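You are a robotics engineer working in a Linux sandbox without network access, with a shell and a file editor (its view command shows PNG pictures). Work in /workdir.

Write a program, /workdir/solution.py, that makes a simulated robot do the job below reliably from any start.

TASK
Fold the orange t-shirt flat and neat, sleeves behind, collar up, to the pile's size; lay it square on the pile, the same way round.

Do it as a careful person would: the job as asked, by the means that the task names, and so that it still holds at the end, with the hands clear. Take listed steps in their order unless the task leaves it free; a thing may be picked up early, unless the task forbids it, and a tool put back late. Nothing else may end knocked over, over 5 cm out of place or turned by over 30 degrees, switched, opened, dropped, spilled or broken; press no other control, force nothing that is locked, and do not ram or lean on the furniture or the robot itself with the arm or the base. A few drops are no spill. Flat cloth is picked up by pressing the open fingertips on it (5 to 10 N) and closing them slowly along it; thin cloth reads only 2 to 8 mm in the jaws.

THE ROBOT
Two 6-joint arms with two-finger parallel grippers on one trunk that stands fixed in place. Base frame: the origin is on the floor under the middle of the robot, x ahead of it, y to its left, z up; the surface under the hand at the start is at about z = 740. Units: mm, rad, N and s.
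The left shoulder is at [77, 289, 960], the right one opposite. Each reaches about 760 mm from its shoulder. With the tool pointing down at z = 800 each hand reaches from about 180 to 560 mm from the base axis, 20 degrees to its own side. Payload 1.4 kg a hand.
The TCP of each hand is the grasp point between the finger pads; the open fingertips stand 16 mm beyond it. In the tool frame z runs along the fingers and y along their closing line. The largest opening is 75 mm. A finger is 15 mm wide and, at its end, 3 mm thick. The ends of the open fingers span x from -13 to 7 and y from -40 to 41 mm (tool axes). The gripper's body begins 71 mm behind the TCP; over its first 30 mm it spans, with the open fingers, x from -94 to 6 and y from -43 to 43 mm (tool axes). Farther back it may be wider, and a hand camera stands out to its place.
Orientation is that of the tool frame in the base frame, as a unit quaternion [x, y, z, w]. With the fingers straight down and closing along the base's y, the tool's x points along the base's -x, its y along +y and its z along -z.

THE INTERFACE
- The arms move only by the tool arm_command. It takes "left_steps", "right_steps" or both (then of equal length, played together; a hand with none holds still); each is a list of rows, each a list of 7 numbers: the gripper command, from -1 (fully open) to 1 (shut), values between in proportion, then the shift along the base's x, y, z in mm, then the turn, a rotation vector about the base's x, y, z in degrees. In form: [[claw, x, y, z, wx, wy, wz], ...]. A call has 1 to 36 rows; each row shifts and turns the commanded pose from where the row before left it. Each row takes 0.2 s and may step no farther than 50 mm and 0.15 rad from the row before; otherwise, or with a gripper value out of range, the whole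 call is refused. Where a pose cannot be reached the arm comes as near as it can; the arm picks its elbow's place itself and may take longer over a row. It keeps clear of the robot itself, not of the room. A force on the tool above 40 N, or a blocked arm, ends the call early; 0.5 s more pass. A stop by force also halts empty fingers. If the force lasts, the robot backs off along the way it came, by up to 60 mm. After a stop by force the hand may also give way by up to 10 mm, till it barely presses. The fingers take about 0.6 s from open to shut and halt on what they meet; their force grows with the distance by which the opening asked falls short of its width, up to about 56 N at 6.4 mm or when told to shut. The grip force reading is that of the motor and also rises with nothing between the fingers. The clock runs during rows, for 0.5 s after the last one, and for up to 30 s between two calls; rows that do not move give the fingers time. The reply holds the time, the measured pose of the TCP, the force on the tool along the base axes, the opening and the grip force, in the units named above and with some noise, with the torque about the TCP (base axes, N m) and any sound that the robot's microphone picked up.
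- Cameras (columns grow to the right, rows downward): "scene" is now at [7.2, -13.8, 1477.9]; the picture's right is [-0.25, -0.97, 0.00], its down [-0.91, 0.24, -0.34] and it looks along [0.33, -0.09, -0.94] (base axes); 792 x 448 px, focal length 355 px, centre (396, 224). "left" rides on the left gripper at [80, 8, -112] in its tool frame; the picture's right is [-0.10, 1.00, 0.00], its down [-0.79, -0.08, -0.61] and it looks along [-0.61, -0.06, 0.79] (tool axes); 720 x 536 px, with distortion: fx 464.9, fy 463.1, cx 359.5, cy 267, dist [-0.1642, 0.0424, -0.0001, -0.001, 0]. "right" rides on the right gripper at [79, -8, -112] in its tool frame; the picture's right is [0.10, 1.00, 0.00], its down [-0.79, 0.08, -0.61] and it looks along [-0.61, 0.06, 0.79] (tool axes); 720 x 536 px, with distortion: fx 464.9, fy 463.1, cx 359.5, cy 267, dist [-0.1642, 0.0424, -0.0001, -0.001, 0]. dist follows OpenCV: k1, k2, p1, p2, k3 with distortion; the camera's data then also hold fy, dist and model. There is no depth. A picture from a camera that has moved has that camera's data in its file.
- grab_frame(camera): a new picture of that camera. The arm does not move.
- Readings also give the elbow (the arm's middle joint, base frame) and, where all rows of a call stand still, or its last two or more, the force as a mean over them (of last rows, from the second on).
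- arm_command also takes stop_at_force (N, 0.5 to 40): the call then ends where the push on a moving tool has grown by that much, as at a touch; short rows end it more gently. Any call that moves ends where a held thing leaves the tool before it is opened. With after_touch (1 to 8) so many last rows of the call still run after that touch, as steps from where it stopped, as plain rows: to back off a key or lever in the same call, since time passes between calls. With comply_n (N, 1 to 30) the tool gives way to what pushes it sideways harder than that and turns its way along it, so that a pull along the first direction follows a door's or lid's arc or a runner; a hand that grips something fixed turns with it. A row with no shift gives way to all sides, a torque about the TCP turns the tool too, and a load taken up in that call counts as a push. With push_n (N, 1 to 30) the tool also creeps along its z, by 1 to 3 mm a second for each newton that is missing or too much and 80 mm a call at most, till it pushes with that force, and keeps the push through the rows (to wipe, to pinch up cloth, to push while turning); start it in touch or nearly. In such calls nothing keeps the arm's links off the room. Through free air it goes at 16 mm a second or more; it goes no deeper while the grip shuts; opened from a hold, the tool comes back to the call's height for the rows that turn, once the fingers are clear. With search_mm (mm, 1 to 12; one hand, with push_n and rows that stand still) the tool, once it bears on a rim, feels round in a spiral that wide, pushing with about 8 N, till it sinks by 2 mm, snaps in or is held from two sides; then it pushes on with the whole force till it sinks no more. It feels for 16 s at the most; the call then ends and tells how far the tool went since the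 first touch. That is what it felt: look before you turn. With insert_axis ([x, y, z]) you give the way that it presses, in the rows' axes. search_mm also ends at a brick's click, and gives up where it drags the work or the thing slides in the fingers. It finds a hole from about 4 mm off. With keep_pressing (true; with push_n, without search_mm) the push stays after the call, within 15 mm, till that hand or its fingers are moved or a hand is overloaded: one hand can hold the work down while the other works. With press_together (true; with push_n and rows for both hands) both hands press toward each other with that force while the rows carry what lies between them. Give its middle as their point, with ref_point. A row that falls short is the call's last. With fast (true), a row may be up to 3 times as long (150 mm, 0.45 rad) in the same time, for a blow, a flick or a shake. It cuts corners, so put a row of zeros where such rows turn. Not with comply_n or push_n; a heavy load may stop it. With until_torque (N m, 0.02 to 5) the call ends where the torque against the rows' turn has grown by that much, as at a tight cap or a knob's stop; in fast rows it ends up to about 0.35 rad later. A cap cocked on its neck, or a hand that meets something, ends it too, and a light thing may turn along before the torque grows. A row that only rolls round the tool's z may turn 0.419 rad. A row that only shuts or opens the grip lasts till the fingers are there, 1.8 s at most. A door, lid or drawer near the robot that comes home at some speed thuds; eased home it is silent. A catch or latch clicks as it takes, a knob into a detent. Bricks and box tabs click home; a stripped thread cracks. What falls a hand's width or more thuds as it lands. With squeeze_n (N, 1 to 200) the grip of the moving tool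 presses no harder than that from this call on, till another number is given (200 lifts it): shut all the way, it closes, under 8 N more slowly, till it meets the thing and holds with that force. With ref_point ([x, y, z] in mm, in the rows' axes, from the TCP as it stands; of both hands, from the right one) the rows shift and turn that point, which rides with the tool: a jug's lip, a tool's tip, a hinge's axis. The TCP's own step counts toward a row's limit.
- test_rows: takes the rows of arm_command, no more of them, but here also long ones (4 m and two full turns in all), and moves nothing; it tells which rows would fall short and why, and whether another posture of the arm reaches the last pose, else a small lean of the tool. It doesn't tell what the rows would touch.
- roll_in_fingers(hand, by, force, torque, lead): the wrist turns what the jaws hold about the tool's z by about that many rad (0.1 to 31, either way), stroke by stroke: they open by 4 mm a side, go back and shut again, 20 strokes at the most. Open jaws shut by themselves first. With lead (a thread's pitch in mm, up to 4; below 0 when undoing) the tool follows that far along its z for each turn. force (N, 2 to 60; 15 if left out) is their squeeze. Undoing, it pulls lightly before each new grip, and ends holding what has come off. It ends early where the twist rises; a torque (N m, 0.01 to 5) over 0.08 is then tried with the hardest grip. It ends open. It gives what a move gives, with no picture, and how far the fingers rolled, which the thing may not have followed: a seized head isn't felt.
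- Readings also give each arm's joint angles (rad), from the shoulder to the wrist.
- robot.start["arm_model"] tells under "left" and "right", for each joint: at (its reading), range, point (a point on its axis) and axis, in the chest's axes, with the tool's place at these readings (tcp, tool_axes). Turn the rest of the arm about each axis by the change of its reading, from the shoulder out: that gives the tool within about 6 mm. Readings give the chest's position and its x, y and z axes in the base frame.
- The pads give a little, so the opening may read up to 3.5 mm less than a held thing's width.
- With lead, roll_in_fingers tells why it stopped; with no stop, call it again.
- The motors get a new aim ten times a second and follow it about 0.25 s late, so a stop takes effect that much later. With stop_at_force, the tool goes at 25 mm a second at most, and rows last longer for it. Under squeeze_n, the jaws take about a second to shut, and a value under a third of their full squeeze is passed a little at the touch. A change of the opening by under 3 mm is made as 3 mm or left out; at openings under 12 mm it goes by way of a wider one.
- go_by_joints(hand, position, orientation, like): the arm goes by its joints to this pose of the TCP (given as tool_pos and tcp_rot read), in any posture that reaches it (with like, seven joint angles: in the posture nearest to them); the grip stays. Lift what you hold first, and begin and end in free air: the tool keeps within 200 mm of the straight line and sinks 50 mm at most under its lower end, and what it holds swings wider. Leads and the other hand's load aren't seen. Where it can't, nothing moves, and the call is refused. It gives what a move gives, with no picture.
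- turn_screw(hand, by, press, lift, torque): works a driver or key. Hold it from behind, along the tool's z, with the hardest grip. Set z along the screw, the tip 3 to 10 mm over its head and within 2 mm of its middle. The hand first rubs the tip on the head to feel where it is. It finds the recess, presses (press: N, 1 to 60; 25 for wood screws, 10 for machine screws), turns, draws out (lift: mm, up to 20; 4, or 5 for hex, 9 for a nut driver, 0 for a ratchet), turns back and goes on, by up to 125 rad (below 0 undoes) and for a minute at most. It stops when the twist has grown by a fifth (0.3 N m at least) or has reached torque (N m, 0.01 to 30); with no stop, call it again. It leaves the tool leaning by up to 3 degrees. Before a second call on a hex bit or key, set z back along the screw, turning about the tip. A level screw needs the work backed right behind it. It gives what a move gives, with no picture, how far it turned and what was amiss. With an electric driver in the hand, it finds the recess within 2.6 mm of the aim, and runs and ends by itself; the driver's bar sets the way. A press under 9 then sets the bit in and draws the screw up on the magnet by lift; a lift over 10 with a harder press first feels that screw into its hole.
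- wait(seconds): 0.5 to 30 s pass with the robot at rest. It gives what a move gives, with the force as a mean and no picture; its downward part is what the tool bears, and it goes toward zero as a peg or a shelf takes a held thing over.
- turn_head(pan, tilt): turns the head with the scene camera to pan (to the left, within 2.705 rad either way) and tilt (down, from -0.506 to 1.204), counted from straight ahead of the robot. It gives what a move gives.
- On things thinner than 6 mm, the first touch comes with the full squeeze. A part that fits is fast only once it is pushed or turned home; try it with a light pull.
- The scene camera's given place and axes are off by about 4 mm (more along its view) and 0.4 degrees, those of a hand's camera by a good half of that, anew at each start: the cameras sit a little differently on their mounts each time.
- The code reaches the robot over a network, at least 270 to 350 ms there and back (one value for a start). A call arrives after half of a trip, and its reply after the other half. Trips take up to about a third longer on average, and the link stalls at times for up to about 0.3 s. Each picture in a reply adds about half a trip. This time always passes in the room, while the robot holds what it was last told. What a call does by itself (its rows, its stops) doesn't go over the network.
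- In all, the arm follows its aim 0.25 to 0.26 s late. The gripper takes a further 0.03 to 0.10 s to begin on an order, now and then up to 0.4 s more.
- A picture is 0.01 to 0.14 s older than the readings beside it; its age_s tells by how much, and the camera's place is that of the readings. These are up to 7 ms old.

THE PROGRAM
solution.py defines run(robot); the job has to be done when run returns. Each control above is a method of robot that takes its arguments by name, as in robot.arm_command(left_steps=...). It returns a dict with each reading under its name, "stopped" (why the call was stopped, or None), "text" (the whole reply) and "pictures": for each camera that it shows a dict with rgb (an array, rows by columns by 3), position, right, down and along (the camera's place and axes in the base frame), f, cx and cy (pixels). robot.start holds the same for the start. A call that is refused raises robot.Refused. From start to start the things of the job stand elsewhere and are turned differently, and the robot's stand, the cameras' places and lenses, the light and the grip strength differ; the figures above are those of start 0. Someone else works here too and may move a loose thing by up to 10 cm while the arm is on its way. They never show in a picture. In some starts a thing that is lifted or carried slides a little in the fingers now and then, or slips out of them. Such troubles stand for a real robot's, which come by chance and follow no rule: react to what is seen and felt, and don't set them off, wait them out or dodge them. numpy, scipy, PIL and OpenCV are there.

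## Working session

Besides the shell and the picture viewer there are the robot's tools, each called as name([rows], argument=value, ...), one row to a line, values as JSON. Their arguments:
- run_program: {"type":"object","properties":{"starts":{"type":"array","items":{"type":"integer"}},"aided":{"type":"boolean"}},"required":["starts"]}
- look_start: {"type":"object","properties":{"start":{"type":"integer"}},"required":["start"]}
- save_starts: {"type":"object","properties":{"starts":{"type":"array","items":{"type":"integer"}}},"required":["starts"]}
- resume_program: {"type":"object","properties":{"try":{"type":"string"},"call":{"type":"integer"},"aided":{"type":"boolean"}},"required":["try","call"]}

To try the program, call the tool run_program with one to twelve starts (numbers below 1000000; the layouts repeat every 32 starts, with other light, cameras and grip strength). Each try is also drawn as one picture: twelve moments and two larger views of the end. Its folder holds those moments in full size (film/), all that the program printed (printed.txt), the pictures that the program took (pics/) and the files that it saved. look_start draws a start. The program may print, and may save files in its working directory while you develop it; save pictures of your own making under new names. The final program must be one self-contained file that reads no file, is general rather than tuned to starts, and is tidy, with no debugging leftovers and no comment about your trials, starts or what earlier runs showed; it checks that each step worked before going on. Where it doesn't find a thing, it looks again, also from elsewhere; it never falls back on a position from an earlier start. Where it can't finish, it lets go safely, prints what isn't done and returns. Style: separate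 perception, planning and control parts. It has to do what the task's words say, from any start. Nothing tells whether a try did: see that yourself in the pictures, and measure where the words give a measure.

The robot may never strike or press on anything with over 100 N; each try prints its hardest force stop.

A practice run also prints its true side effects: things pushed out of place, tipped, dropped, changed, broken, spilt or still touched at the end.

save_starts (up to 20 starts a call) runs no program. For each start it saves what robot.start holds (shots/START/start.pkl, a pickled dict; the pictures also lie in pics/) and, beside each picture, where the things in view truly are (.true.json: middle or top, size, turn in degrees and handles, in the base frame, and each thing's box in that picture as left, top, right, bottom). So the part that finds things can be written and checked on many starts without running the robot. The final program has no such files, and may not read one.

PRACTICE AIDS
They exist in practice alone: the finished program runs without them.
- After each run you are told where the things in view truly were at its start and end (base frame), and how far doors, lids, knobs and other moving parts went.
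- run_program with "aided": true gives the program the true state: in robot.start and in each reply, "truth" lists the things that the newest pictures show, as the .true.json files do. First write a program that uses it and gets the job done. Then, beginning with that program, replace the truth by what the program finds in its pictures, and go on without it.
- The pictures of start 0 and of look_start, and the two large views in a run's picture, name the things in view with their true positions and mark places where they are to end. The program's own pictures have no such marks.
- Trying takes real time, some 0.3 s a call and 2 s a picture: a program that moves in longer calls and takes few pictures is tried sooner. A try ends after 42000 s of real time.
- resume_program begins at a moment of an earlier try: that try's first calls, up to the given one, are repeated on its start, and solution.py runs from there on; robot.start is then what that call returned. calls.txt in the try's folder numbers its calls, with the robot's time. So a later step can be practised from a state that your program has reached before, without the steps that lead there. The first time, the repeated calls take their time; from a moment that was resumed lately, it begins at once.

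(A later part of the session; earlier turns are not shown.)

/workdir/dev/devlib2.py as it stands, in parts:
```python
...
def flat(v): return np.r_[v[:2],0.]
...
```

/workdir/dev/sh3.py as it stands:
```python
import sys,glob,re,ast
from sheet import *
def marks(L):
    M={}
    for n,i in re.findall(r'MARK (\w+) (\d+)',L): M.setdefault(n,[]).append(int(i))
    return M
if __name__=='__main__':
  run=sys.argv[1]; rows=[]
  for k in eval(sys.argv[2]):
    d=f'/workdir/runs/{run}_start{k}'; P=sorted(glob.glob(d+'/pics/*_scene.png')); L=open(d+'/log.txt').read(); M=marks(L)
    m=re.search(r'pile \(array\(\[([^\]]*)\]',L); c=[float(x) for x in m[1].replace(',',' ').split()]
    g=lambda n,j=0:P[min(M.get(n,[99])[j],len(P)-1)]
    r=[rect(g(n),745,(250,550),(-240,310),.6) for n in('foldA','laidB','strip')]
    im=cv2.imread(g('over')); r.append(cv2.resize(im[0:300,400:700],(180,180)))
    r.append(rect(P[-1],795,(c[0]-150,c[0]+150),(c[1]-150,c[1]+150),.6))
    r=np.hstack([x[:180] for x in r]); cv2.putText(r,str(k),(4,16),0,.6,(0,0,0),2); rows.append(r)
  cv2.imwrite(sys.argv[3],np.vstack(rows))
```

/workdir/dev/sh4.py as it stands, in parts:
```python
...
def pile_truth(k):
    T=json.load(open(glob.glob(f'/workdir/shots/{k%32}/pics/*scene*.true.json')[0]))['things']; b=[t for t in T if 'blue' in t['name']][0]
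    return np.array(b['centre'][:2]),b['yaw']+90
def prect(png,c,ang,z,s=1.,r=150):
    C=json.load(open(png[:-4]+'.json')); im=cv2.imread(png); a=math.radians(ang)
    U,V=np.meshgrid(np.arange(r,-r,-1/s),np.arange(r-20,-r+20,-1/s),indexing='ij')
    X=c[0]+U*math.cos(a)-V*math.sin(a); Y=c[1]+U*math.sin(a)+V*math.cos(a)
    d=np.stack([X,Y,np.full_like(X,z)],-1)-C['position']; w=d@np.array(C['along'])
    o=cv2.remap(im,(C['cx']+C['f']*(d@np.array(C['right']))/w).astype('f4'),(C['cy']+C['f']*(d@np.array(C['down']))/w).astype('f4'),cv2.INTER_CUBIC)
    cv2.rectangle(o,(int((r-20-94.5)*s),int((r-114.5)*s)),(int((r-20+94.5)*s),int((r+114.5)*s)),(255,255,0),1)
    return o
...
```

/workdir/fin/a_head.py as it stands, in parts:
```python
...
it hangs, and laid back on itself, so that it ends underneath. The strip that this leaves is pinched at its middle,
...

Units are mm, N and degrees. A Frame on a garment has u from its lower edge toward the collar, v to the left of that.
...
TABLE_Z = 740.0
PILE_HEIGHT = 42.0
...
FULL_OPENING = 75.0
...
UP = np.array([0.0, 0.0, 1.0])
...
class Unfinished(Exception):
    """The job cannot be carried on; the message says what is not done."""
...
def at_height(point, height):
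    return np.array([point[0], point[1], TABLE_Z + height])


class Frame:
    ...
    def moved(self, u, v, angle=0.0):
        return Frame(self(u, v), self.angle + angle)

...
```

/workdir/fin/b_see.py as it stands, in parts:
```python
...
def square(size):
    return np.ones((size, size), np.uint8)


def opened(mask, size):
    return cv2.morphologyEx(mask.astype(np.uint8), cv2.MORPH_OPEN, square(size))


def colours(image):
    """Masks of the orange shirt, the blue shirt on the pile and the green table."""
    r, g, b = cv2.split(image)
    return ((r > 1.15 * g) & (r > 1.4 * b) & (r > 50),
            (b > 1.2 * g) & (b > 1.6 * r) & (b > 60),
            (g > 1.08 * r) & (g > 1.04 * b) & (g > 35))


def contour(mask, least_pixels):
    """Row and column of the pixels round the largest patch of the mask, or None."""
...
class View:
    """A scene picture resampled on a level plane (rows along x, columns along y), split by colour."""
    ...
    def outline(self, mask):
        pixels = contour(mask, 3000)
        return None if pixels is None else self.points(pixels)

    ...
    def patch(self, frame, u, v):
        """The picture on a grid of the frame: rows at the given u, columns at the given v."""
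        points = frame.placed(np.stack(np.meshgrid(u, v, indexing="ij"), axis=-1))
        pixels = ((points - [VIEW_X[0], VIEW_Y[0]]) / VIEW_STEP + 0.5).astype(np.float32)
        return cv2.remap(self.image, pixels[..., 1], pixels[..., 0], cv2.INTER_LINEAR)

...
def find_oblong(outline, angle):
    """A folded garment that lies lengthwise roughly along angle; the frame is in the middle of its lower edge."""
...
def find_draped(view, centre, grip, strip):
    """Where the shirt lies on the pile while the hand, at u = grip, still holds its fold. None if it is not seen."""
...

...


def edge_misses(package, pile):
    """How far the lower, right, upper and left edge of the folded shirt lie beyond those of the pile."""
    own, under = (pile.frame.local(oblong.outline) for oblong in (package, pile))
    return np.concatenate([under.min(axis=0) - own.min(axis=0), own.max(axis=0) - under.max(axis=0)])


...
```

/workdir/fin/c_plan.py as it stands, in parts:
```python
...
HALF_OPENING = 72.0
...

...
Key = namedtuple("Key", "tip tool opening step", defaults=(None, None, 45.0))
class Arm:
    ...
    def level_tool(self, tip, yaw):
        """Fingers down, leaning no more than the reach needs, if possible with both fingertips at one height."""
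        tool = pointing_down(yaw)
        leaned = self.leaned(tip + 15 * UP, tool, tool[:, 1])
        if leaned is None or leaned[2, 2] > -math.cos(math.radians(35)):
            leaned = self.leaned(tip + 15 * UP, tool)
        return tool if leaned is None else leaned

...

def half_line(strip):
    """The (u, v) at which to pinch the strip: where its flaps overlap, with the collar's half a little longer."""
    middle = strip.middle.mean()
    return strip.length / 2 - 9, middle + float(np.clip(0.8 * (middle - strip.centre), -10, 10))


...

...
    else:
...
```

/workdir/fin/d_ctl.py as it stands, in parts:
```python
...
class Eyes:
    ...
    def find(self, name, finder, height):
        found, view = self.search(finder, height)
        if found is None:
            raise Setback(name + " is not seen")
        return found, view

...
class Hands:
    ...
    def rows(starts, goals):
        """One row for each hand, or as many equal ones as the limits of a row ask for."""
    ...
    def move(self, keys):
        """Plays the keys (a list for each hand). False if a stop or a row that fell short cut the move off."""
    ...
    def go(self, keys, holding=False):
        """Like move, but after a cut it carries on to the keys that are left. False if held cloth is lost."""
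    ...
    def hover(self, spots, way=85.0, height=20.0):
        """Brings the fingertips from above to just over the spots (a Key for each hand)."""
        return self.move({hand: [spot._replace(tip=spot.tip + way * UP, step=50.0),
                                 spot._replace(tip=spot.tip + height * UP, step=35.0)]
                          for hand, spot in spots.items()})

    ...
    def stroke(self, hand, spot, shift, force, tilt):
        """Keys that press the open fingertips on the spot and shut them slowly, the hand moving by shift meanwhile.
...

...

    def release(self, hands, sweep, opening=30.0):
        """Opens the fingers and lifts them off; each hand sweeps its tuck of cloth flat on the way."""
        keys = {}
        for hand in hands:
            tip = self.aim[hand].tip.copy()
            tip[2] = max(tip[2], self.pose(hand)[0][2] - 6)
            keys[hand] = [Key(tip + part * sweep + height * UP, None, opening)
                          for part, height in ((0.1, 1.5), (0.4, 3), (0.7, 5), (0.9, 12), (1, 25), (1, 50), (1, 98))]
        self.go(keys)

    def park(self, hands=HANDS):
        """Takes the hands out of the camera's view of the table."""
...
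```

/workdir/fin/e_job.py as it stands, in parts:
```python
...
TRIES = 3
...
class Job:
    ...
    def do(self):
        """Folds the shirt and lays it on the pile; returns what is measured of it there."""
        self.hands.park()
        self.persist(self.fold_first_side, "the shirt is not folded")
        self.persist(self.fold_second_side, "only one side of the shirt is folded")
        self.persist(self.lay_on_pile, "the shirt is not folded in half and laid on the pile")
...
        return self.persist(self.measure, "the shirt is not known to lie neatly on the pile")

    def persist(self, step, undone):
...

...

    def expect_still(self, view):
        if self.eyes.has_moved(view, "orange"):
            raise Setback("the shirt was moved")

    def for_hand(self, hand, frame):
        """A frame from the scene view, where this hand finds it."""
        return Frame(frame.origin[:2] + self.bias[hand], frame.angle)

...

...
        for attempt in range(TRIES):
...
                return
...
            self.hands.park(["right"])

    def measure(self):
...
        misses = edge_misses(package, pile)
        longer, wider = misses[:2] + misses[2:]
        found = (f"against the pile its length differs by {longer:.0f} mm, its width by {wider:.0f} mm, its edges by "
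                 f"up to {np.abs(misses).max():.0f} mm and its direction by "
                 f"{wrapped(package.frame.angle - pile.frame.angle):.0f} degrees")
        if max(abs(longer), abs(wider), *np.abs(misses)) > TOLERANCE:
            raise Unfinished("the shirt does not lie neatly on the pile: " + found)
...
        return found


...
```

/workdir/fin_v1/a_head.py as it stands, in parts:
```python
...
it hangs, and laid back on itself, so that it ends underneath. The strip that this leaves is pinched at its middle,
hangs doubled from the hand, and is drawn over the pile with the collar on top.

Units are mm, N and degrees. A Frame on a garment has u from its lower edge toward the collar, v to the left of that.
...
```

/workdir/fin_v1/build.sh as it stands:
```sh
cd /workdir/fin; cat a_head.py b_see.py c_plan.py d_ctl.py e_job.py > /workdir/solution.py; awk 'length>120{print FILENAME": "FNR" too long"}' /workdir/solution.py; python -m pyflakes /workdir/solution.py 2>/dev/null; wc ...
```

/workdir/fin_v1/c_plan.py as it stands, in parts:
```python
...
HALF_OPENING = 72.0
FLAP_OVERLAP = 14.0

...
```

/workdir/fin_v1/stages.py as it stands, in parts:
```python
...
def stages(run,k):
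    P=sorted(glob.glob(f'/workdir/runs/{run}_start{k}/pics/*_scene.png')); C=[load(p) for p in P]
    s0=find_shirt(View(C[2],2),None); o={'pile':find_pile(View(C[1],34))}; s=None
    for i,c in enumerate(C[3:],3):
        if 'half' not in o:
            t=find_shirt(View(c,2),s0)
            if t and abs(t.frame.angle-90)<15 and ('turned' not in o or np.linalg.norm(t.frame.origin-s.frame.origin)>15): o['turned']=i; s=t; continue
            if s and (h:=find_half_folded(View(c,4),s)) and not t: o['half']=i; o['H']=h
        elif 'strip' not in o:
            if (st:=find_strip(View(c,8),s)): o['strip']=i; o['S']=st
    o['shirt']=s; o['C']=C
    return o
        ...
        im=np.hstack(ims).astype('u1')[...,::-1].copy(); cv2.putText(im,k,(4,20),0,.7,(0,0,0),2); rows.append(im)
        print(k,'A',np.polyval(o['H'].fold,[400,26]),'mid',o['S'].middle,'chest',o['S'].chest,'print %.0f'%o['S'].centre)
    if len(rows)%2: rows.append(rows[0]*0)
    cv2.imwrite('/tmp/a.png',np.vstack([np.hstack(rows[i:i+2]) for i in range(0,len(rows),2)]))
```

```bash
cd /workdir/fin; cp -r /workdir/fin /workdir/fin_v1 2>/dev/null; python - <<'EOF'
import re
def sub(f,a,b):
    t=open(f).read(); assert t.count(a)==1,(f,a,t.count(a)); open(f,'w').write(t.replace(a,b))
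sub('a_head.py','''hangs doubled from the hand, and is drawn over the pile with the collar on top.
''','''hangs doubled from the hand, is drawn over the pile with the collar on top, and is stroked smooth there.
''')
sub('b_see.py','''def edge_misses(package, pile):''','''def find_pleat(view, package):
    """The (u, v) of the sharpest lengthwise shadow in the plain cloth of the folded shirt; None if it is smooth."""
    u, v = np.arange(0.2 * package.length, 0.74 * package.length, 2.0), np.arange(-58.0, 59.0, 2.0)
    image = view.patch(package.frame, u, v)
    r, g, b = cv2.split(image + 1)
    plain = cv2.erode(opened(colours(image)[0] & (b / r < np.median(b / r) + 0.1), 7), square(3))
    slope = np.gradient(cv2.GaussianBlur(np.log(r + g), (0, 0), 1.0), axis=1) * plain
    shadow = cv2.GaussianBlur(np.abs(cv2.blur(slope, (1, 7))), (0, 0), 3.0)
    row, column = np.unravel_index(shadow.argmax(), shadow.shape)
    return (u[row], v[column]) if shadow.max() > 0.025 else None


def edge_misses(package, pile):''')
sub('c_plan.py','FLAP_OVERLAP = 14.0','FLAP_OVERLAP = 9.0')
t=open('c_plan.py').read().rstrip('\n')+'''


def plan_smoothing(arm, frame, length, pleat=None):
    """Spots from which the fingers spread across the folded shirt: along its middle, or astride a pleat."""
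    if pleat is None:
        points, opening = [(part * length, 0.0) for part in (0.72, 0.45, 0.16)], 42.0
    else:
        u, v = np.clip(pleat, [0.16 * length + 20, -35], [0.72 * length - 20, 35])
        points, opening = [(u + 20, v), (u - 20, v)], 34.0
    tips = [frame(u, v, PILE_HEIGHT + 16) for u, v in points]
    return [Key(tip, arm.level_tool(tip, frame.angle), opening) for tip in tips]


'''
open('c_plan.py','w').write(t)
sub('d_ctl.py','''    def release(self, hands, sweep''','''    def spread(self, hand, spot, force):
        """Presses the fingertips on the spot and opens them slowly, which draws the cloth between them flat."""
        if self.hover({hand: spot}, way=55.0, height=32.0):
            low = self.stroke(hand, spot, np.zeros(3), force, 0.0)[0]
            openings = [*np.arange(spot.opening + 7, FULL_OPENING - 3, 7), *[FULL_OPENING] * 3]
            if self.move({hand: [low]}):
                self.move({hand: [Key(low.tip - 1.2 * (-1) ** i * UP, None, opening)
                                  for i, opening in enumerate(openings)]})
        over = spot.tip[2] - TABLE_Z
        self.go({hand: [Key(at_height(self.aim[hand].tip, over + 24), step=15.0),
                        Key(at_height(self.aim[hand].tip, over + 60))]})

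    def release(self, hands, sweep''')
sub('e_job.py','''        return self.persist(self.measure,''','''        self.persist(self.smooth, "the shirt on the pile is not stroked smooth")
        return self.persist(self.measure,''')
sub('e_job.py','''    def expect_still(self, view):''','''    def see_package(self):
        return self.eyes.find("the folded shirt", lambda view: find_oblong(view.outline(view.orange),
                                                                           self.pile.frame.angle), PILE_HEIGHT + 20)

    def expect_still(self, view):''')
sub('e_job.py','''    def measure(self):
        pile = self.pile
        package, _ = self.eyes.find(
            "the folded shirt", lambda view: find_oblong(view.outline(view.orange), pile.frame.angle), PILE_HEIGHT + 20)
''','''    def smooth(self):
        """Strokes the folded shirt flat along its middle, and then wherever a pleat is still seen."""
        for attempt in range(TRIES):
            package, view = self.see_package()
            pleat = find_pleat(view, package) if attempt else None
            if attempt and pleat is None:
                return
            frame = self.for_hand("right", package.frame)
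            for spot in plan_smoothing(self.arms["right"], frame, package.length, pleat):
                self.hands.spread("right", spot, force=6.0)
            self.hands.park(["right"])

    def measure(self):
        pile, (package, view) = self.pile, self.see_package()
''')
sub('e_job.py','''            raise Unfinished("the shirt does not lie neatly on the pile: " + found)
''','''            raise Unfinished("the shirt does not lie neatly on the pile: " + found)
        if find_pleat(view, package) is not None:
            raise Unfinished("the shirt lies on the pile, but a pleat is left in it: " + found)
''')
EOF
cat build.sh; bash build.sh; python fake3.py 021 18 30; tail -c 300 c_plan.py | cat -A | tail -5; head -3 d_ctl.py
```

```text
cd /workdir/fin; cat a_head.py b_see.py c_plan.py d_ctl.py e_job.py > /workdir/solution.py; awk 'length>120{print FILENAME": "FNR" too long"}' /workdir/solution.py; python -m pyflakes /workdir/solution.py 2>/dev/null; wc -l /workdir/solution.py
1083 /workdir/solution.py
The shirt is folded and lies on the pile: against the pile its length differs by 4 mm, its width by 11 mm, its edges by up to 10 mm and its direction by -2 degrees
18 time 119 calls 43
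Not done: the shirt lies on the pile, but a pleat is left in it: against the pile its length differs by 10 mm, its width by -2 mm, its edges by up to 9 mm and its direction by -1 degrees
30 time 152 calls 61
        points, opening = [(u + 20, v), (u - 20, v)], 34.0$
    tips = [frame(u, v, PILE_HEIGHT + 16) for u, v in points]$
    return [Key(tip, arm.level_tool(tip, frame.angle), opening) for tip in tips]$
$
$
# ---------------------------------------------------------------- control

HEAD_POSES = ((-0.1, 1.1), (-0.45, 1.0), (0.25, 1.0))
```

run_program(starts=[76,77,78,79,80,81,82,83,84,85,86,87])

```text
start 76: the program ran to its end; ended at 132 s after 65 calls; force stops 0; side effects: none; picture: runs/024_start76/film.png
truly, at the start (base frame, mm): orange t-shirt middle [482.0, 161.0, 742.0], its own corners (two of the hem, then the upper outer ends) [[276.0, 358.0, 742.0], [230.0, 28.0, 742.0], [561.0, -105.0, 743.0], [631.0, 395.0, 743.0]], the middle of its top edge [683.0, 133.0, 742.0], 100% lying open; folded blue t-shirt middle [363.0, -308.0, 771.0], turned -102.0 degrees; folded white t-shirt middle [361.0, -308.0, 750.0], turned -105.0 degrees
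truly, at the end (base frame, mm): orange t-shirt middle [352.0, -306.0, 793.0], its own corners (two of the hem, then the upper outer ends) [[432.0, -349.0, 796.0], [429.0, -364.0, 796.0], [406.0, -274.0, 796.0], [396.0, -372.0, 793.0]], the middle of its top edge [456.0, -346.0, 785.0], 27% lying open; folded blue t-shirt middle [363.0, -308.0, 771.0], turned -102.0 degrees; folded white t-shirt middle [361.0, -308.0, 750.0], turned -105.0 degrees
The shirt is folded and lies on the pile: against the pile its length differs by 18 mm, its width by 10 mm, its edges by up to 15 mm and its direction by -6 degrees

start 77: the program ran to its end; ended at 150 s after 79 calls; force stops 0; side effects: none; picture: runs/024_start77/film.png
truly, at the start (base frame, mm): orange t-shirt middle [438.0, -16.0, 742.0], its own corners (two of the hem, then the upper outer ends) [[211.0, 156.0, 742.0], [203.0, -177.0, 742.0], [547.0, -271.0, 743.0], [559.0, 233.0, 743.0]], the middle of its top edge [641.0, -21.0, 742.0], 100% lying open; folded blue t-shirt middle [293.0, -383.0, 771.0], turned -85.0 degrees; folded white t-shirt middle [294.0, -377.0, 750.0], turned -88.0 degrees
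truly, at the end (base frame, mm): orange t-shirt middle [283.0, -379.0, 795.0], its own corners (two of the hem, then the upper outer ends) [[356.0, -355.0, 787.0], [353.0, -404.0, 785.0], [327.0, -317.0, 798.0], [357.0, -403.0, 786.0]], the middle of its top edge [410.0, -377.0, 783.0], 29% lying open; folded blue t-shirt middle [293.0, -383.0, 771.0], turned -85.0 degrees; folded white t-shirt middle [294.0, -377.0, 750.0], turned -88.0 degrees
Not done: the shirt does not lie neatly on the pile: against the pile its length differs by 26 mm, its width by 23 mm, its edges by up to 26 mm and its direction by 4 degrees

start 78: the program ran to its end; ended at 183 s after 91 calls; force stops 0; side effects: none; picture: runs/024_start78/film.png
truly, at the start (base frame, mm): orange t-shirt middle [473.0, 27.0, 742.0], its own corners (two of the hem, then the upper outer ends) [[267.0, 225.0, 742.0], [220.0, -105.0, 742.0], [551.0, -239.0, 743.0], [622.0, 261.0, 743.0]], the middle of its top edge [674.0, -2.0, 742.0], 100% lying open; folded blue t-shirt middle [390.0, -400.0, 771.0], turned -115.0 degrees; folded white t-shirt middle [389.0, -391.0, 750.0], turned -118.0 degrees
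truly, at the end (base frame, mm): orange t-shirt middle [374.0, -404.0, 796.0], its own corners (two of the hem, then the upper outer ends) [[489.0, -425.0, 798.0], [445.0, -462.0, 790.0], [437.0, -400.0, 807.0], [430.0, -466.0, 795.0]], the middle of its top edge [448.0, -473.0, 793.0], 25% lying open; folded blue t-shirt middle [389.0, -403.0, 771.0], turned -116.0 degrees; folded white t-shirt middle [387.0, -394.0, 750.0], turned -119.0 degrees
Not done: the shirt lies on the pile, but a pleat is left in it: against the pile its length differs by 21 mm, its width by 5 mm, its edges by up to 24 mm and its direction by -5 degrees

start 79: the program ran to its end; ended at 168 s after 79 calls; force stops 0; side effects: none; picture: runs/024_start79/film.png
truly, at the start (base frame, mm): orange t-shirt middle [501.0, 125.0, 742.0], its own corners (two of the hem, then the upper outer ends) [[269.0, 290.0, 742.0], [271.0, -43.0, 742.0], [618.0, -127.0, 743.0], [614.0, 378.0, 743.0]], the middle of its top edge [704.0, 126.0, 742.0], 100% lying open; folded blue t-shirt middle [437.0, -388.0, 771.0], turned -96.0 degrees; folded white t-shirt middle [436.0, -390.0, 750.0], turned -98.0 degrees
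truly, at the end (base frame, mm): orange t-shirt middle [424.0, -372.0, 795.0], its own corners (two of the hem, then the upper outer ends) [[503.0, -372.0, 797.0], [502.0, -392.0, 792.0], [488.0, -325.0, 799.0], [489.0, -394.0, 791.0]], the middle of its top edge [540.0, -381.0, 791.0], 27% lying open; folded blue t-shirt middle [437.0, -388.0, 771.0], turned -96.0 degrees; folded white t-shirt middle [436.0, -390.0, 750.0], turned -98.0 degrees
Not done: the shirt does not lie neatly on the pile: against the pile its length differs by 17 mm, its width by 12 mm, its edges by up to 27 mm and its direction by 2 degrees

start 80: the program ran to its end; ended at 124 s after 66 calls; force stops 0; side effects: none; picture: runs/024_start80/film.png
truly, at the start (base frame, mm): orange t-shirt middle [462.0, 126.0, 742.0], its own corners (two of the hem, then the upper outer ends) [[201.0, 240.0, 742.0], [271.0, -85.0, 742.0], [627.0, -96.0, 743.0], [521.0, 397.0, 743.0]], the middle of its top edge [660.0, 169.0, 742.0], 100% lying open; folded blue t-shirt middle [321.0, -301.0, 771.0], turned -78.0 degrees; folded white t-shirt middle [320.0, -292.0, 750.0], turned -80.0 degrees
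truly, at the end (base frame, mm): orange t-shirt middle [312.0, -303.0, 798.0], its own corners (two of the hem, then the upper outer ends) [[402.0, -251.0, 793.0], [401.0, -302.0, 794.0], [344.0, -232.0, 797.0], [367.0, -297.0, 790.0]], the middle of its top edge [419.0, -284.0, 784.0], 24% lying open; folded blue t-shirt middle [321.0, -302.0, 771.0], turned -78.0 degrees; folded white t-shirt middle [320.0, -292.0, 750.0], turned -80.0 degrees
The shirt is folded and lies on the pile: against the pile its length differs by 12 mm, its width by -2 mm, its edges by up to 9 mm and its direction by 3 degrees

start 81: the program ran to its end; ended at 199 s after 100 calls; force stops 0; side effects: none; picture: runs/024_start81/film.png
truly, at the start (base frame, mm): orange t-shirt middle [461.0, 68.0, 742.0], its own corners (two of the hem, then the upper outer ends) [[258.0, 268.0, 742.0], [207.0, -61.0, 742.0], [536.0, -199.0, 743.0], [613.0, 300.0, 743.0]], the middle of its top edge [662.0, 37.0, 742.0], 100% lying open; folded blue t-shirt middle [331.0, -351.0, 771.0], turned -116.0 degrees; folded white t-shirt middle [330.0, -342.0, 750.0], turned -119.0 degrees
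truly, at the end (base frame, mm): orange t-shirt middle [328.0, -319.0, 794.0], its own corners (two of the hem, then the upper outer ends) [[411.0, -320.0, 791.0], [388.0, -452.0, 798.0], [429.0, -334.0, 783.0], [360.0, -367.0, 787.0]], the middle of its top edge [412.0, -364.0, 801.0], 28% lying open; folded blue t-shirt middle [334.0, -346.0, 771.0], turned -115.0 degrees; folded white t-shirt middle [332.0, -338.0, 750.0], turned -117.0 degrees
truly, parts that move: washing machine start button slides from 0 (shut) to 2 (open) mm: -0 at the start, -0 to -0 on the way, -0 at the end
Not done: the shirt does not lie neatly on the pile: against the pile its length differs by 19 mm, its width by 26 mm, its edges by up to 35 mm and its direction by 1 degrees

start 82: the program ran to its end; ended at 128 s after 69 calls; force stops 0; side effects: none; picture: runs/024_start82/film.png
truly, at the start (base frame, mm): orange t-shirt middle [434.0, -56.0, 742.0], its own corners (two of the hem, then the upper outer ends) [[206.0, 114.0, 742.0], [200.0, -219.0, 742.0], [544.0, -311.0, 743.0], [553.0, 194.0, 743.0]], the middle of its top edge [637.0, -60.0, 742.0], 100% lying open; folded blue t-shirt middle [405.0, -476.0, 771.0], turned -113.0 degrees; folded white t-shirt middle [403.0, -467.0, 750.0], turned -115.0 degrees
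truly, at the end (base frame, mm): orange t-shirt middle [393.0, -465.0, 795.0], its own corners (two of the hem, then the upper outer ends) [[478.0, -483.0, 799.0], [483.0, -500.0, 790.0], [441.0, -444.0, 799.0], [434.0, -541.0, 791.0]], the middle of its top edge [489.0, -526.0, 783.0], 26% lying open; folded blue t-shirt middle [404.0, -476.0, 771.0], turned -113.0 degrees; folded white t-shirt middle [403.0, -467.0, 750.0], turned -115.0 degrees
The shirt is folded and lies on the pile: against the pile its length differs by 15 mm, its width by -7 mm, its edges by up to 15 mm and its direction by 1 degrees

start 83: the program ran to its end; ended at 157 s after 77 calls; force stops 0; side effects: none; picture: runs/024_start83/film.png
truly, at the start (base frame, mm): orange t-shirt middle [404.0, 3.0, 742.0], its own corners (two of the hem, then the upper outer ends) [[172.0, 168.0, 742.0], [173.0, -165.0, 742.0], [520.0, -249.0, 743.0], [518.0, 256.0, 743.0]], the middle of its top edge [607.0, 4.0, 742.0], 100% lying open; folded blue t-shirt middle [302.0, -484.0, 771.0], turned -81.0 degrees; folded white t-shirt middle [302.0, -475.0, 750.0], turned -84.0 degrees
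truly, at the end (base frame, mm): orange t-shirt middle [289.0, -494.0, 795.0], its own corners (two of the hem, then the upper outer ends) [[374.0, -481.0, 786.0], [361.0, -518.0, 786.0], [361.0, -437.0, 801.0], [348.0, -506.0, 785.0]], the middle of its top edge [404.0, -471.0, 783.0], 29% lying open; folded blue t-shirt middle [302.0, -484.0, 771.0], turned -81.0 degrees; folded white t-shirt middle [302.0, -475.0, 750.0], turned -84.0 degrees
Not done: the shirt does not lie neatly on the pile: against the pile its length differs by 25 mm, its width by 25 mm, its edges by up to 17 mm and its direction by 1 degrees

start 84: the program ran to its end; ended at 147 s after 74 calls; force stops 0; side effects: none; picture: runs/024_start84/film.png
truly, at the start (base frame, mm): orange t-shirt middle [441.0, 71.0, 742.0], its own corners (two of the hem, then the upper outer ends) [[221.0, 252.0, 742.0], [199.0, -80.0, 742.0], [539.0, -189.0, 743.0], [572.0, 315.0, 743.0]], the middle of its top edge [644.0, 57.0, 742.0], 100% lying open; folded blue t-shirt middle [411.0, -372.0, 771.0], turned -66.0 degrees; folded white t-shirt middle [408.0, -371.0, 750.0], turned -69.0 degrees
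truly, at the end (base frame, mm): orange t-shirt middle [397.0, -378.0, 795.0], its own corners (two of the hem, then the upper outer ends) [[469.0, -322.0, 791.0], [484.0, -347.0, 790.0], [411.0, -302.0, 803.0], [460.0, -373.0, 801.0]], the middle of its top edge [506.0, -342.0, 786.0], 26% lying open; folded blue t-shirt middle [411.0, -372.0, 771.0], turned -66.0 degrees; folded white t-shirt middle [408.0, -371.0, 750.0], turned -69.0 degrees
truly, parts that move: washing machine start button slides from 0 (shut) to 2 (open) mm: -0 at the start, -0 to -0 on the way, -0 at the end
The shirt is folded and lies on the pile: against the pile its length differs by 18 mm, its width by 10 mm, its edges by up to 14 mm and its direction by 2 degrees

start 85: the program ran to its end; ended at 153 s after 76 calls; force stops 0; side effects: none; picture: runs/024_start85/film.png
truly, at the start (base frame, mm): orange t-shirt middle [463.0, 86.0, 742.0], its own corners (two of the hem, then the upper outer ends) [[307.0, 324.0, 742.0], [187.0, 14.0, 742.0], [479.0, -191.0, 743.0], [661.0, 280.0, 743.0]], the middle of its top edge [652.0, 12.0, 742.0], 100% lying open; folded blue t-shirt middle [414.0, -378.0, 771.0], turned -103.0 degrees; folded white t-shirt middle [412.0, -376.0, 750.0], turned -106.0 degrees
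truly, at the end (base frame, mm): orange t-shirt middle [411.0, -374.0, 794.0], its own corners (two of the hem, then the upper outer ends) [[500.0, -406.0, 797.0], [491.0, -431.0, 791.0], [482.0, -338.0, 794.0], [462.0, -425.0, 793.0]], the middle of its top edge [516.0, -410.0, 796.0], 27% lying open; folded blue t-shirt middle [414.0, -378.0, 771.0], turned -103.0 degrees; folded white t-shirt middle [412.0, -376.0, 750.0], turned -106.0 degrees
truly, parts that move: washing machine start button slides from 0 (shut) to 2 (open) mm: -0 at the start, -0 to -0 on the way, -0 at the end
The shirt is folded and lies on the pile: against the pile its length differs by 15 mm, its width by 22 mm, its edges by up to 17 mm and its direction by -1 degrees

start 86: the program ran to its end; ended at 142 s after 73 calls; force stops 0; side effects: none; picture: runs/024_start86/film.png
truly, at the start (base frame, mm): orange t-shirt middle [449.0, 69.0, 742.0], its own corners (two of the hem, then the upper outer ends) [[246.0, 269.0, 742.0], [195.0, -60.0, 742.0], [524.0, -198.0, 743.0], [601.0, 301.0, 743.0]], the middle of its top edge [650.0, 38.0, 742.0], 100% lying open; folded blue t-shirt middle [321.0, -323.0, 771.0], turned -84.0 degrees; folded white t-shirt middle [321.0, -316.0, 750.0], turned -87.0 degrees
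truly, at the end (base frame, mm): orange t-shirt middle [311.0, -321.0, 795.0], its own corners (two of the hem, then the upper outer ends) [[391.0, -306.0, 795.0], [389.0, -313.0, 789.0], [362.0, -280.0, 797.0], [378.0, -328.0, 793.0]], the middle of its top edge [426.0, -320.0, 783.0], 26% lying open; folded blue t-shirt middle [321.0, -323.0, 771.0], turned -84.0 degrees; folded white t-shirt middle [321.0, -316.0, 750.0], turned -87.0 degrees
truly, parts that move: washing machine start button slides from 0 (shut) to 2 (open) mm: -0 at the start, -0 to -0 on the way, -0 at the end
The shirt is folded and lies on the pile: against the pile its length differs by 13 mm, its width by -2 mm, its edges by up to 8 mm and its direction by 2 degrees

start 87: the program ran to its end; ended at 207 s after 99 calls; force stops 0; side effects: none; picture: runs/024_start87/film.png
truly, at the start (base frame, mm): orange t-shirt middle [565.0, 100.0, 742.0], its own corners (two of the hem, then the upper outer ends) [[336.0, 270.0, 742.0], [331.0, -63.0, 742.0], [676.0, -154.0, 743.0], [683.0, 351.0, 743.0]], the middle of its top edge [768.0, 97.0, 742.0], 100% lying open; folded blue t-shirt middle [519.0, -370.0, 771.0], turned -103.0 degrees; folded white t-shirt middle [517.0, -369.0, 750.0], turned -105.0 degrees
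truly, at the end (base frame, mm): orange t-shirt middle [514.0, -354.0, 795.0], its own corners (two of the hem, then the upper outer ends) [[592.0, -341.0, 787.0], [593.0, -357.0, 787.0], [582.0, -317.0, 800.0], [584.0, -399.0, 792.0]], the middle of its top edge [626.0, -397.0, 783.0], 28% lying open; folded blue t-shirt middle [519.0, -370.0, 771.0], turned -103.0 degrees; folded white t-shirt middle [517.0, -369.0, 750.0], turned -105.0 degrees
Not done: the shirt does not lie neatly on the pile: against the pile its length differs by 18 mm, its width by 28 mm, its edges by up to 31 mm and its direction by 5 degrees
```

```bash
cd /workdir/dev; python sh4.py "[('024',k,-1,795) for k in range(76,88)]" /tmp/s2.png
```

```text
(no output)
```

View /tmp/s2.png

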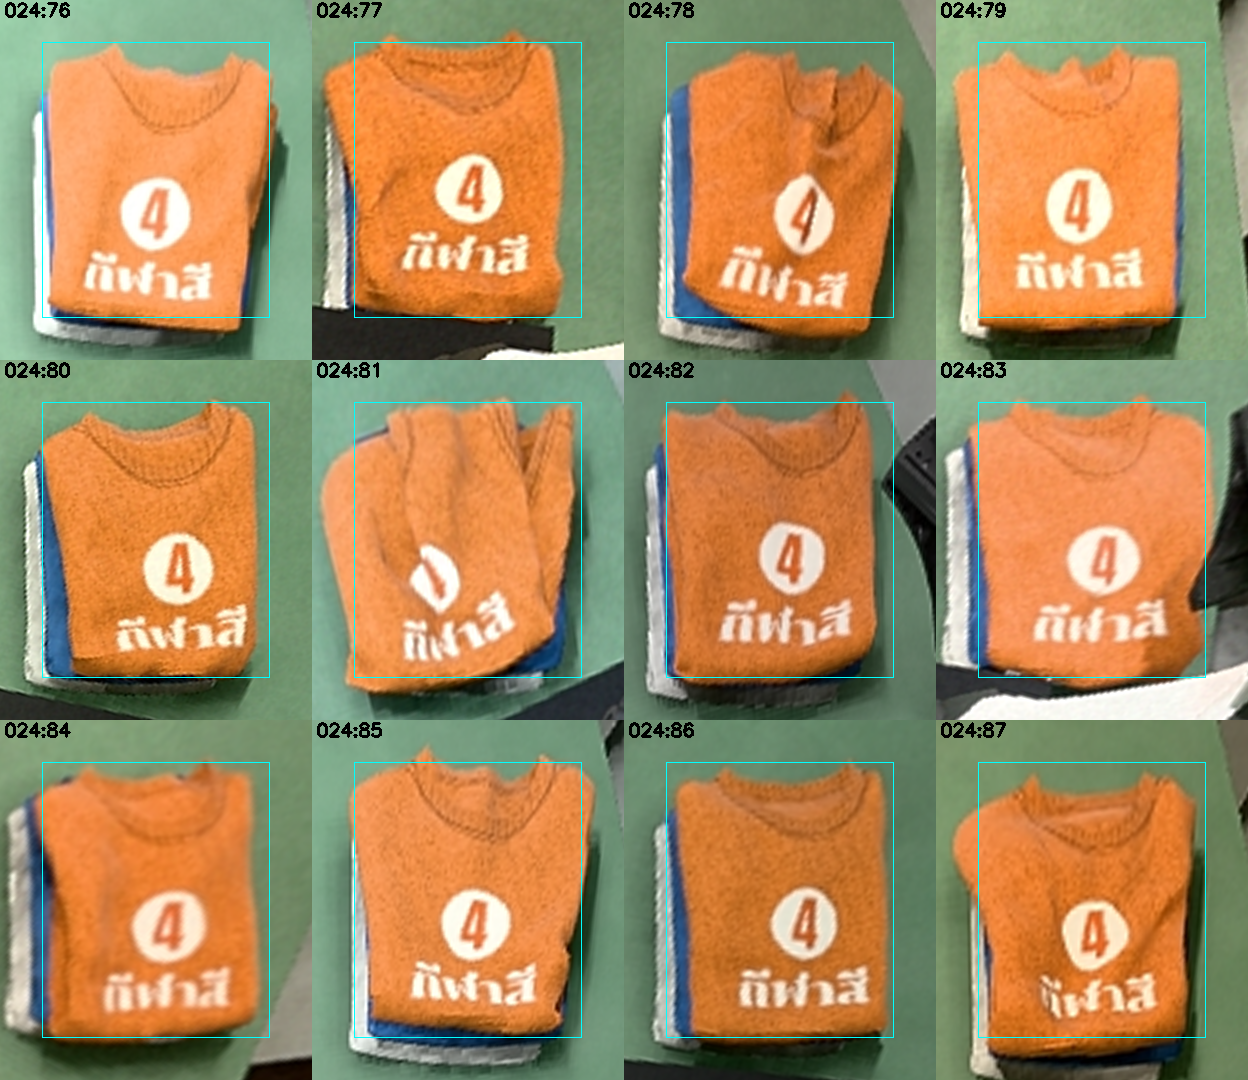

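```bash
cd /workdir/fin; cat t_all.py | head -20; cat > seq.py <<'EOF'
# seq.py RUN starts: the strip and every later scene picture over the pile
from stages import *
from sh4 import pile_truth,prect
run=sys.argv[1]; rows=[]
for k in sys.argv[2:]:
    o=stages(run,k); C=o['C']; P=sorted(glob.glob(f'/workdir/runs/{run}_start{k}/pics/*_scene.png')); c,a=pile_truth(int(k))
    ims=[View(C[o['strip']],8).patch(o['S'].frame,np.linspace(470,-20,216),np.linspace(115,-115,102)).astype('u1')[...,::-1]]
    for i in range(o['strip']+5,len(P)):
        im=prect(P[i],c,a,795,.72,150); cv2.putText(im,f'{k}:{i}',(2,12),0,.45,(0,0,0),1); ims.append(im[:216,8:180])
    im=np.hstack(ims); rows.append(im); print(k,'mid',o['S'].middle,'chest',o['S'].chest,'print %.0f'%o['S'].centre,'half_line',np.round(half_line(o['S'])))
W=max(r.shape[1] for r in rows)
cv2.imwrite('/tmp/a.png',np.vstack([np.pad(r,((0,0),(0,W-r.shape[1]),(0,0))) for r in rows]))
EOF
python seq.py 024 78 81 87 77 79
```

```text
import sys,glob,json,time,numpy as np,cv2
sys.path[:0]=['/workdir','/workdir/dev']
from solution import *
from sh3 import marks
np.set_printoptions(precision=0,suppress=True,linewidth=200)
def load(p):
    c={k:np.array(v) for k,v in json.load(open(p[:-4]+'.json')).items()}; c['rgb']=cv2.imread(p)[...,::-1].copy(); return c
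if __name__=='__main__':
  for d in sorted(sum((glob.glob(f'/workdir/runs/{r}_start*') for r in sys.argv[1:]),[])):
    M=marks(open(d+'/log.txt').read()); P=sorted(glob.glob(d+'/pics/*_scene.png')); L=lambda n:load(P[M[n][-1]])
    if 'end' not in M: print(d,'no end'); continue
    v=View(load(P[1]),34); pile=find_pile(v); cc=[round(collar_contrast(v,find_oblong(v.outline(v.blue),a)),3) for a in(0,180)]
    v=View(load(P[1]),2); s0=find_shirt(v,None); goal=work_place(v.near_edge(),pile)
    s=find_shirt(View(L('rotated'),2),s0); va=View(L('foldA'),4); h=find_half_folded(va,s); vs=View(L('strip'),8); st=find_strip(vs,s)
    neg=[find_shirt(va,s) is None,find_half_folded(View(L('rotated'),4),s) is None,find_strip(View(L('foldA'),8),s) is None,find_half_folded(View(L('strip'),4),s) is None, find_shirt(vs,s) is None]
    pv=View(L('strip'),34); p2=find_pile(pv); ch=View(L('over'),34).shift_since(pv,'blue')
    v=View(L('end'),62); pk=find_oblong(v.outline(v.orange),p2.frame.angle); m=edge_misses(pk,p2)
    print(d[14:],'a%.0f'%pile.frame.angle,*cc,'at',int(lies_at(s0,goal)),int(lies_at(s,goal)),'%.0f'%np.linalg.norm(s.frame.origin-goal.origin),'half',h and np.polyval(h.fold,[400,26]),'strip',st and (np.r_[st.middle,st.chest,st.centre]),''.join(map(str,map(int,neg))),'ch',ch,'miss',m,m[:2]+m[2:])
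78 mid [ 79. -79.] chest [ 87. -84.] print -5 half_line [212.   4.]
81 mid [ 83. -81.] chest [ 85. -84.] print -17 half_line [212.  11.]
87 mid [ 80. -81.] chest [ 92. -84.] print -4 half_line [210.   2.]
77 mid [ 82. -82.] chest [ 84. -80.] print -7 half_line [209.   6.]
79 mid [ 82. -80.] chest [ 87. -85.] print -3 half_line [210.   4.]
```

View /tmp/a.png

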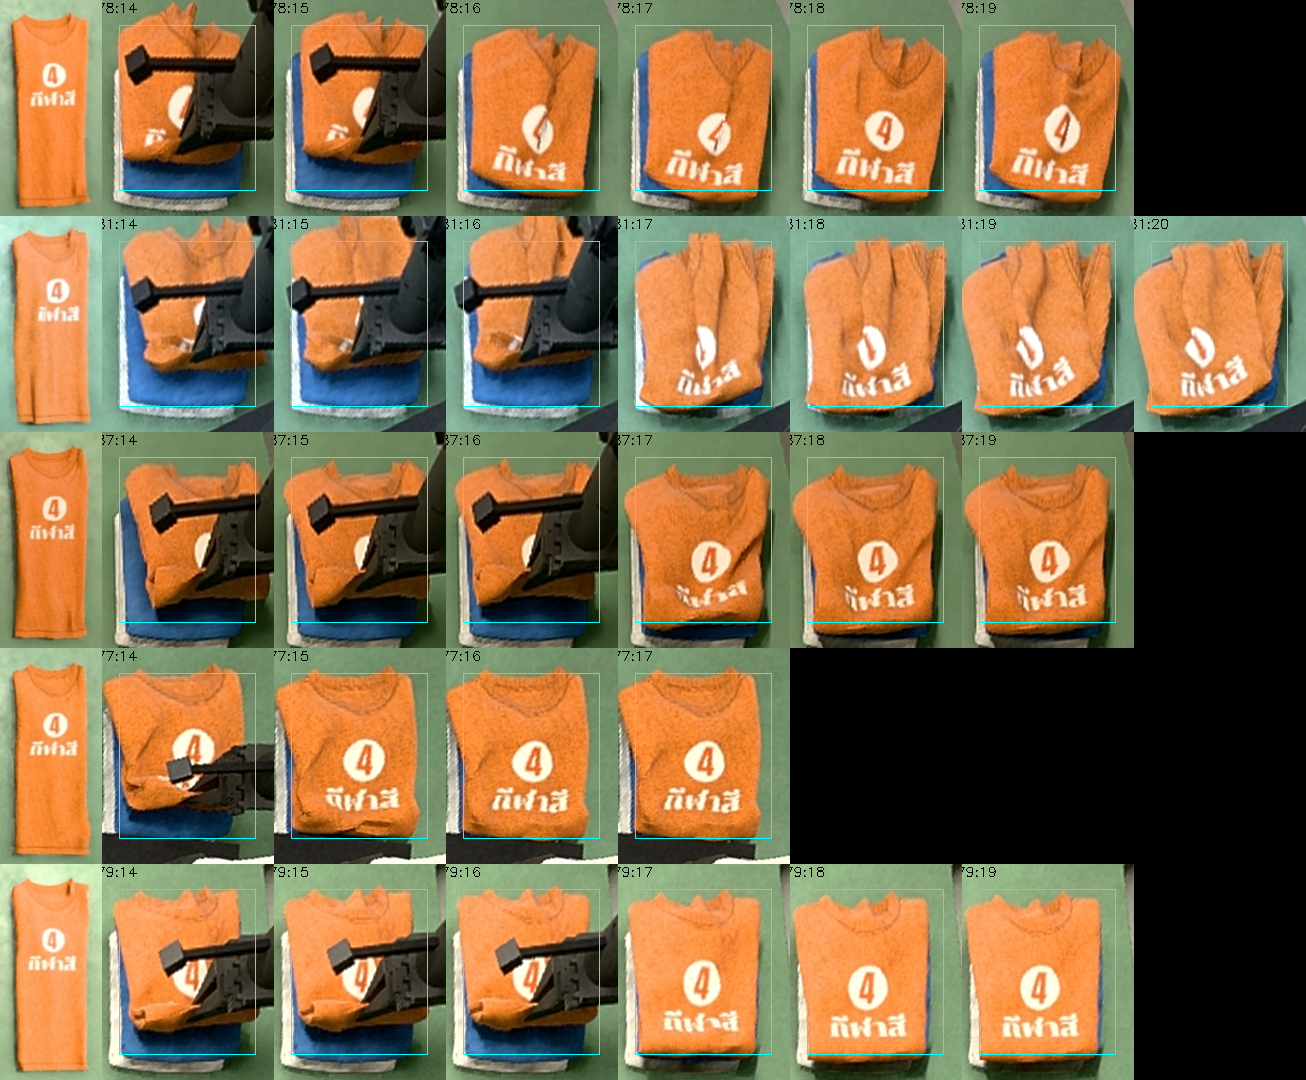

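```bash
cd /workdir/fin; ls -la --time-style=+%d.%H:%M ../dev | awk '{print $6,$7}' | sort | tr '\n' ';' | cut -c1-2500; echo; which gcc g++ cc; python -c "import mujoco" ; python -c "import numba"; nproc; cat > hang.py <<'EOF'
from stages import *
run=sys.argv[1]; ims=[]
for k in sys.argv[2:]:
    o=stages(run,k); C=o['C']; i=o['strip']+4; c=C[i]; im=c['rgb'][...,::-1]
    m=opened(colours(c['rgb'].astype('f4'))[0],3); px=contour(m,50); cy,cx=px.mean(axis=0).astype(int)
    t=cv2.getRectSubPix(np.ascontiguousarray(im),(150,150),(float(cx),float(cy))); t=cv2.resize(t,None,fx=2.1,fy=2.1,interpolation=cv2.INTER_CUBIC); cv2.putText(t,k,(4,20),0,.7,(255,255,255),2); ims.append(t)
    pile=o['pile']; centre=pile.frame.moved(pile.length/2,0); st=o['S']; hang=st.length-half_line(st)[0]-33
    print(k,'pile',centre.origin[:2],'%.0f'%centre.angle,[np.array(find_draped(View(C[j],56),centre,27-hang/2,st) or [0]) for j in range(i+1,min(i+4,len(C)))])
while len(ims)%4: ims.append(ims[0]*0)
cv2.imwrite('/tmp/a.png',np.vstack([np.hstack(ims[i:i+4]) for i in range(0,len(ims),4)]))
EOF
python hang.py 024 $(seq 76 87); sed -n 48,80p ../runs/024_start79/calls.txt | cut -c1-220
```

```text
 ;29.16:39 kin.py;29.16:40 e1.py;29.16:40 lib0.py;29.16:59 e2.py;29.17:00 e3.py;29.17:00 lib1.py;29.17:05 devlib.py;29.17:05 e4.py;29.17:49 sheet.py;29.17:52 e5.py;29.17:57 core.py;29.17:57 devlib2.py;29.17:57 e6.py;29.17:57 vis.py;29.19:08 p0_head.py;29.19:08 t_see.py;29.19:28 e7.py;29.20:14 sol_e7.py;29.20:31 e8.py;29.21:20 dry.py;29.21:20 e9.py;29.22:00 sh2.py;29.22:02 an2.py;29.22:03 an1.py;29.22:04 an3.py;29.22:06 an4.py;29.22:09 an5.py;29.22:13 e10.py;29.22:51 sh3.py;29.22:55 an6.py;29.22:55 an7.py;29.22:57 e11.py;29.23:52 sh4.py;29.23:56 e12.py;30.01:18 e13.py;30.01:18 p2_arm_e12.py;30.01:18 p3_job_e12.py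;30.01:18 tail.py;30.02:01 an8.py;30.02:01 rep.sh;30.02:10 e14.py;30.02:10 fake2.py;30.02:10 p1_see.py;30.02:10 p1_see_e13.py;30.02:10 p2_arm_e13.py;30.02:10 p3_job_e13.py;30.02:10 t_held.py;30.03:19 sh5.py;30.03:20 e15.py;30.06:10 sh6.py;30.06:14 devhead.py;30.06:14 e16.py;30.06:14 fake.py;30.06:14 log.txt;30.06:14 p2_arm.py;30.06:14 p2_arm_e15.py;30.06:14 p3_job.py;30.06:14 p3_job_e15.py;30.09:14 tilt.py;30.09:15 t_wr.py;30.09:18 .;30.09:18 t_pile.py;30.12:36 ..;

2
76 pile [ 357. -308.] -11 [array([116.,  -2., -14.]), array([108.,  -6.,   2.]), array([108.,  -4.,   4.])]
77 pile [ 289. -375.] 5 [array([124.,   8.,   0.]), array([122.,  10.,   2.]), array([120.,  12.,   4.])]
78 pile [ 387. -397.] -24 [array([144.,  11.,  13.]), array([136.,  -5.,  -5.]), array([114.,  -3.,   1.])]
79 pile [ 432. -387.] -5 [array([118.,  13.,  -6.]), array([118.,  13.,  -4.]), array([118.,  10.,  -1.])]
80 pile [ 315. -302.] 13 [array([128.,   7.,  -7.]), array([116.,   6.,   1.]), array([114.,   3.,  -3.])]
81 pile [ 335. -359.] -25 [array([132.,   6., -18.]), array([144.,  17.,  -4.]), array([156.,   4.,  -2.])]
82 pile [ 411. -473.] -22 [array([116.,  24.,  11.]), array([114.,   2.,  -4.]), array([110.,   1.,  -1.])]
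83 pile [ 302. -481.] 9 [array([118.,  12.,   7.]), array([120.,   3.,   2.]), array([112.,   4.,  -0.])]
84 pile [ 410. -365.] 24 [array([124.,   2.,  -5.]), array([108.,   1.,  -5.]), array([106.,   0.,  -4.])]
85 pile [ 411. -385.] -13 [array([134.,  -7., -19.]), array([129.,   7.,   4.]), array([118.,   7.,   8.])]
86 pile [ 315. -329.] 7 [array([126., -20., -36.]), array([132.,   2., -14.]), array([116.,   2.,  -3.])]
87 pile [ 501. -368.] -12 [array([124., -12., -24.]), array([124.,  10.,  -7.]), array([122.,  13.,   1.])]
48 100.6 s arm_command
49 103.9 s arm_command
50 107.3 s arm_command
51 111.2 s arm_command
52 111.6 s grab_frame
53 116.0 s arm_command
54 116.4 s grab_frame
55 120.1 s arm_command
56 124.2 s arm_command
57 124.6 s grab_frame
58 128.1 s arm_command
59 132.2 s arm_command
60 132.6 s grab_frame
61 134.1 s arm_command
62 136.7 s arm_command
63 140.8 s arm_command
64 141.3 s grab_frame
65 144.0 s arm_command
66 145.8 s arm_command
67 148.1 s arm_command
68 149.9 s arm_command
69 151.4 s arm_command
70 153.1 s arm_command
71 155.4 s arm_command
72 157.1 s arm_command
73 158.6 s arm_command
74 160.3 s arm_command
75 162.5 s arm_command
76 164.2 s arm_command
77 166.2 s arm_command
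78 166.6 s grab_frame
79 167.2 s grab_framewhich: no gcc in (/usr/local/sbin:/usr/local/bin:/usr/sbin:/usr/bin:/sbin:/bin)
which: no g++ in (/usr/local/sbin:/usr/local/bin:/usr/sbin:/usr/bin:/sbin:/bin)
which: no cc in (/usr/local/sbin:/usr/local/bin:/usr/sbin:/usr/bin:/sbin:/bin)
Traceback (most recent call last):
  File "<string>", line 1, in <module>
    import numba
ModuleNotFoundError: No module named 'numba'
```

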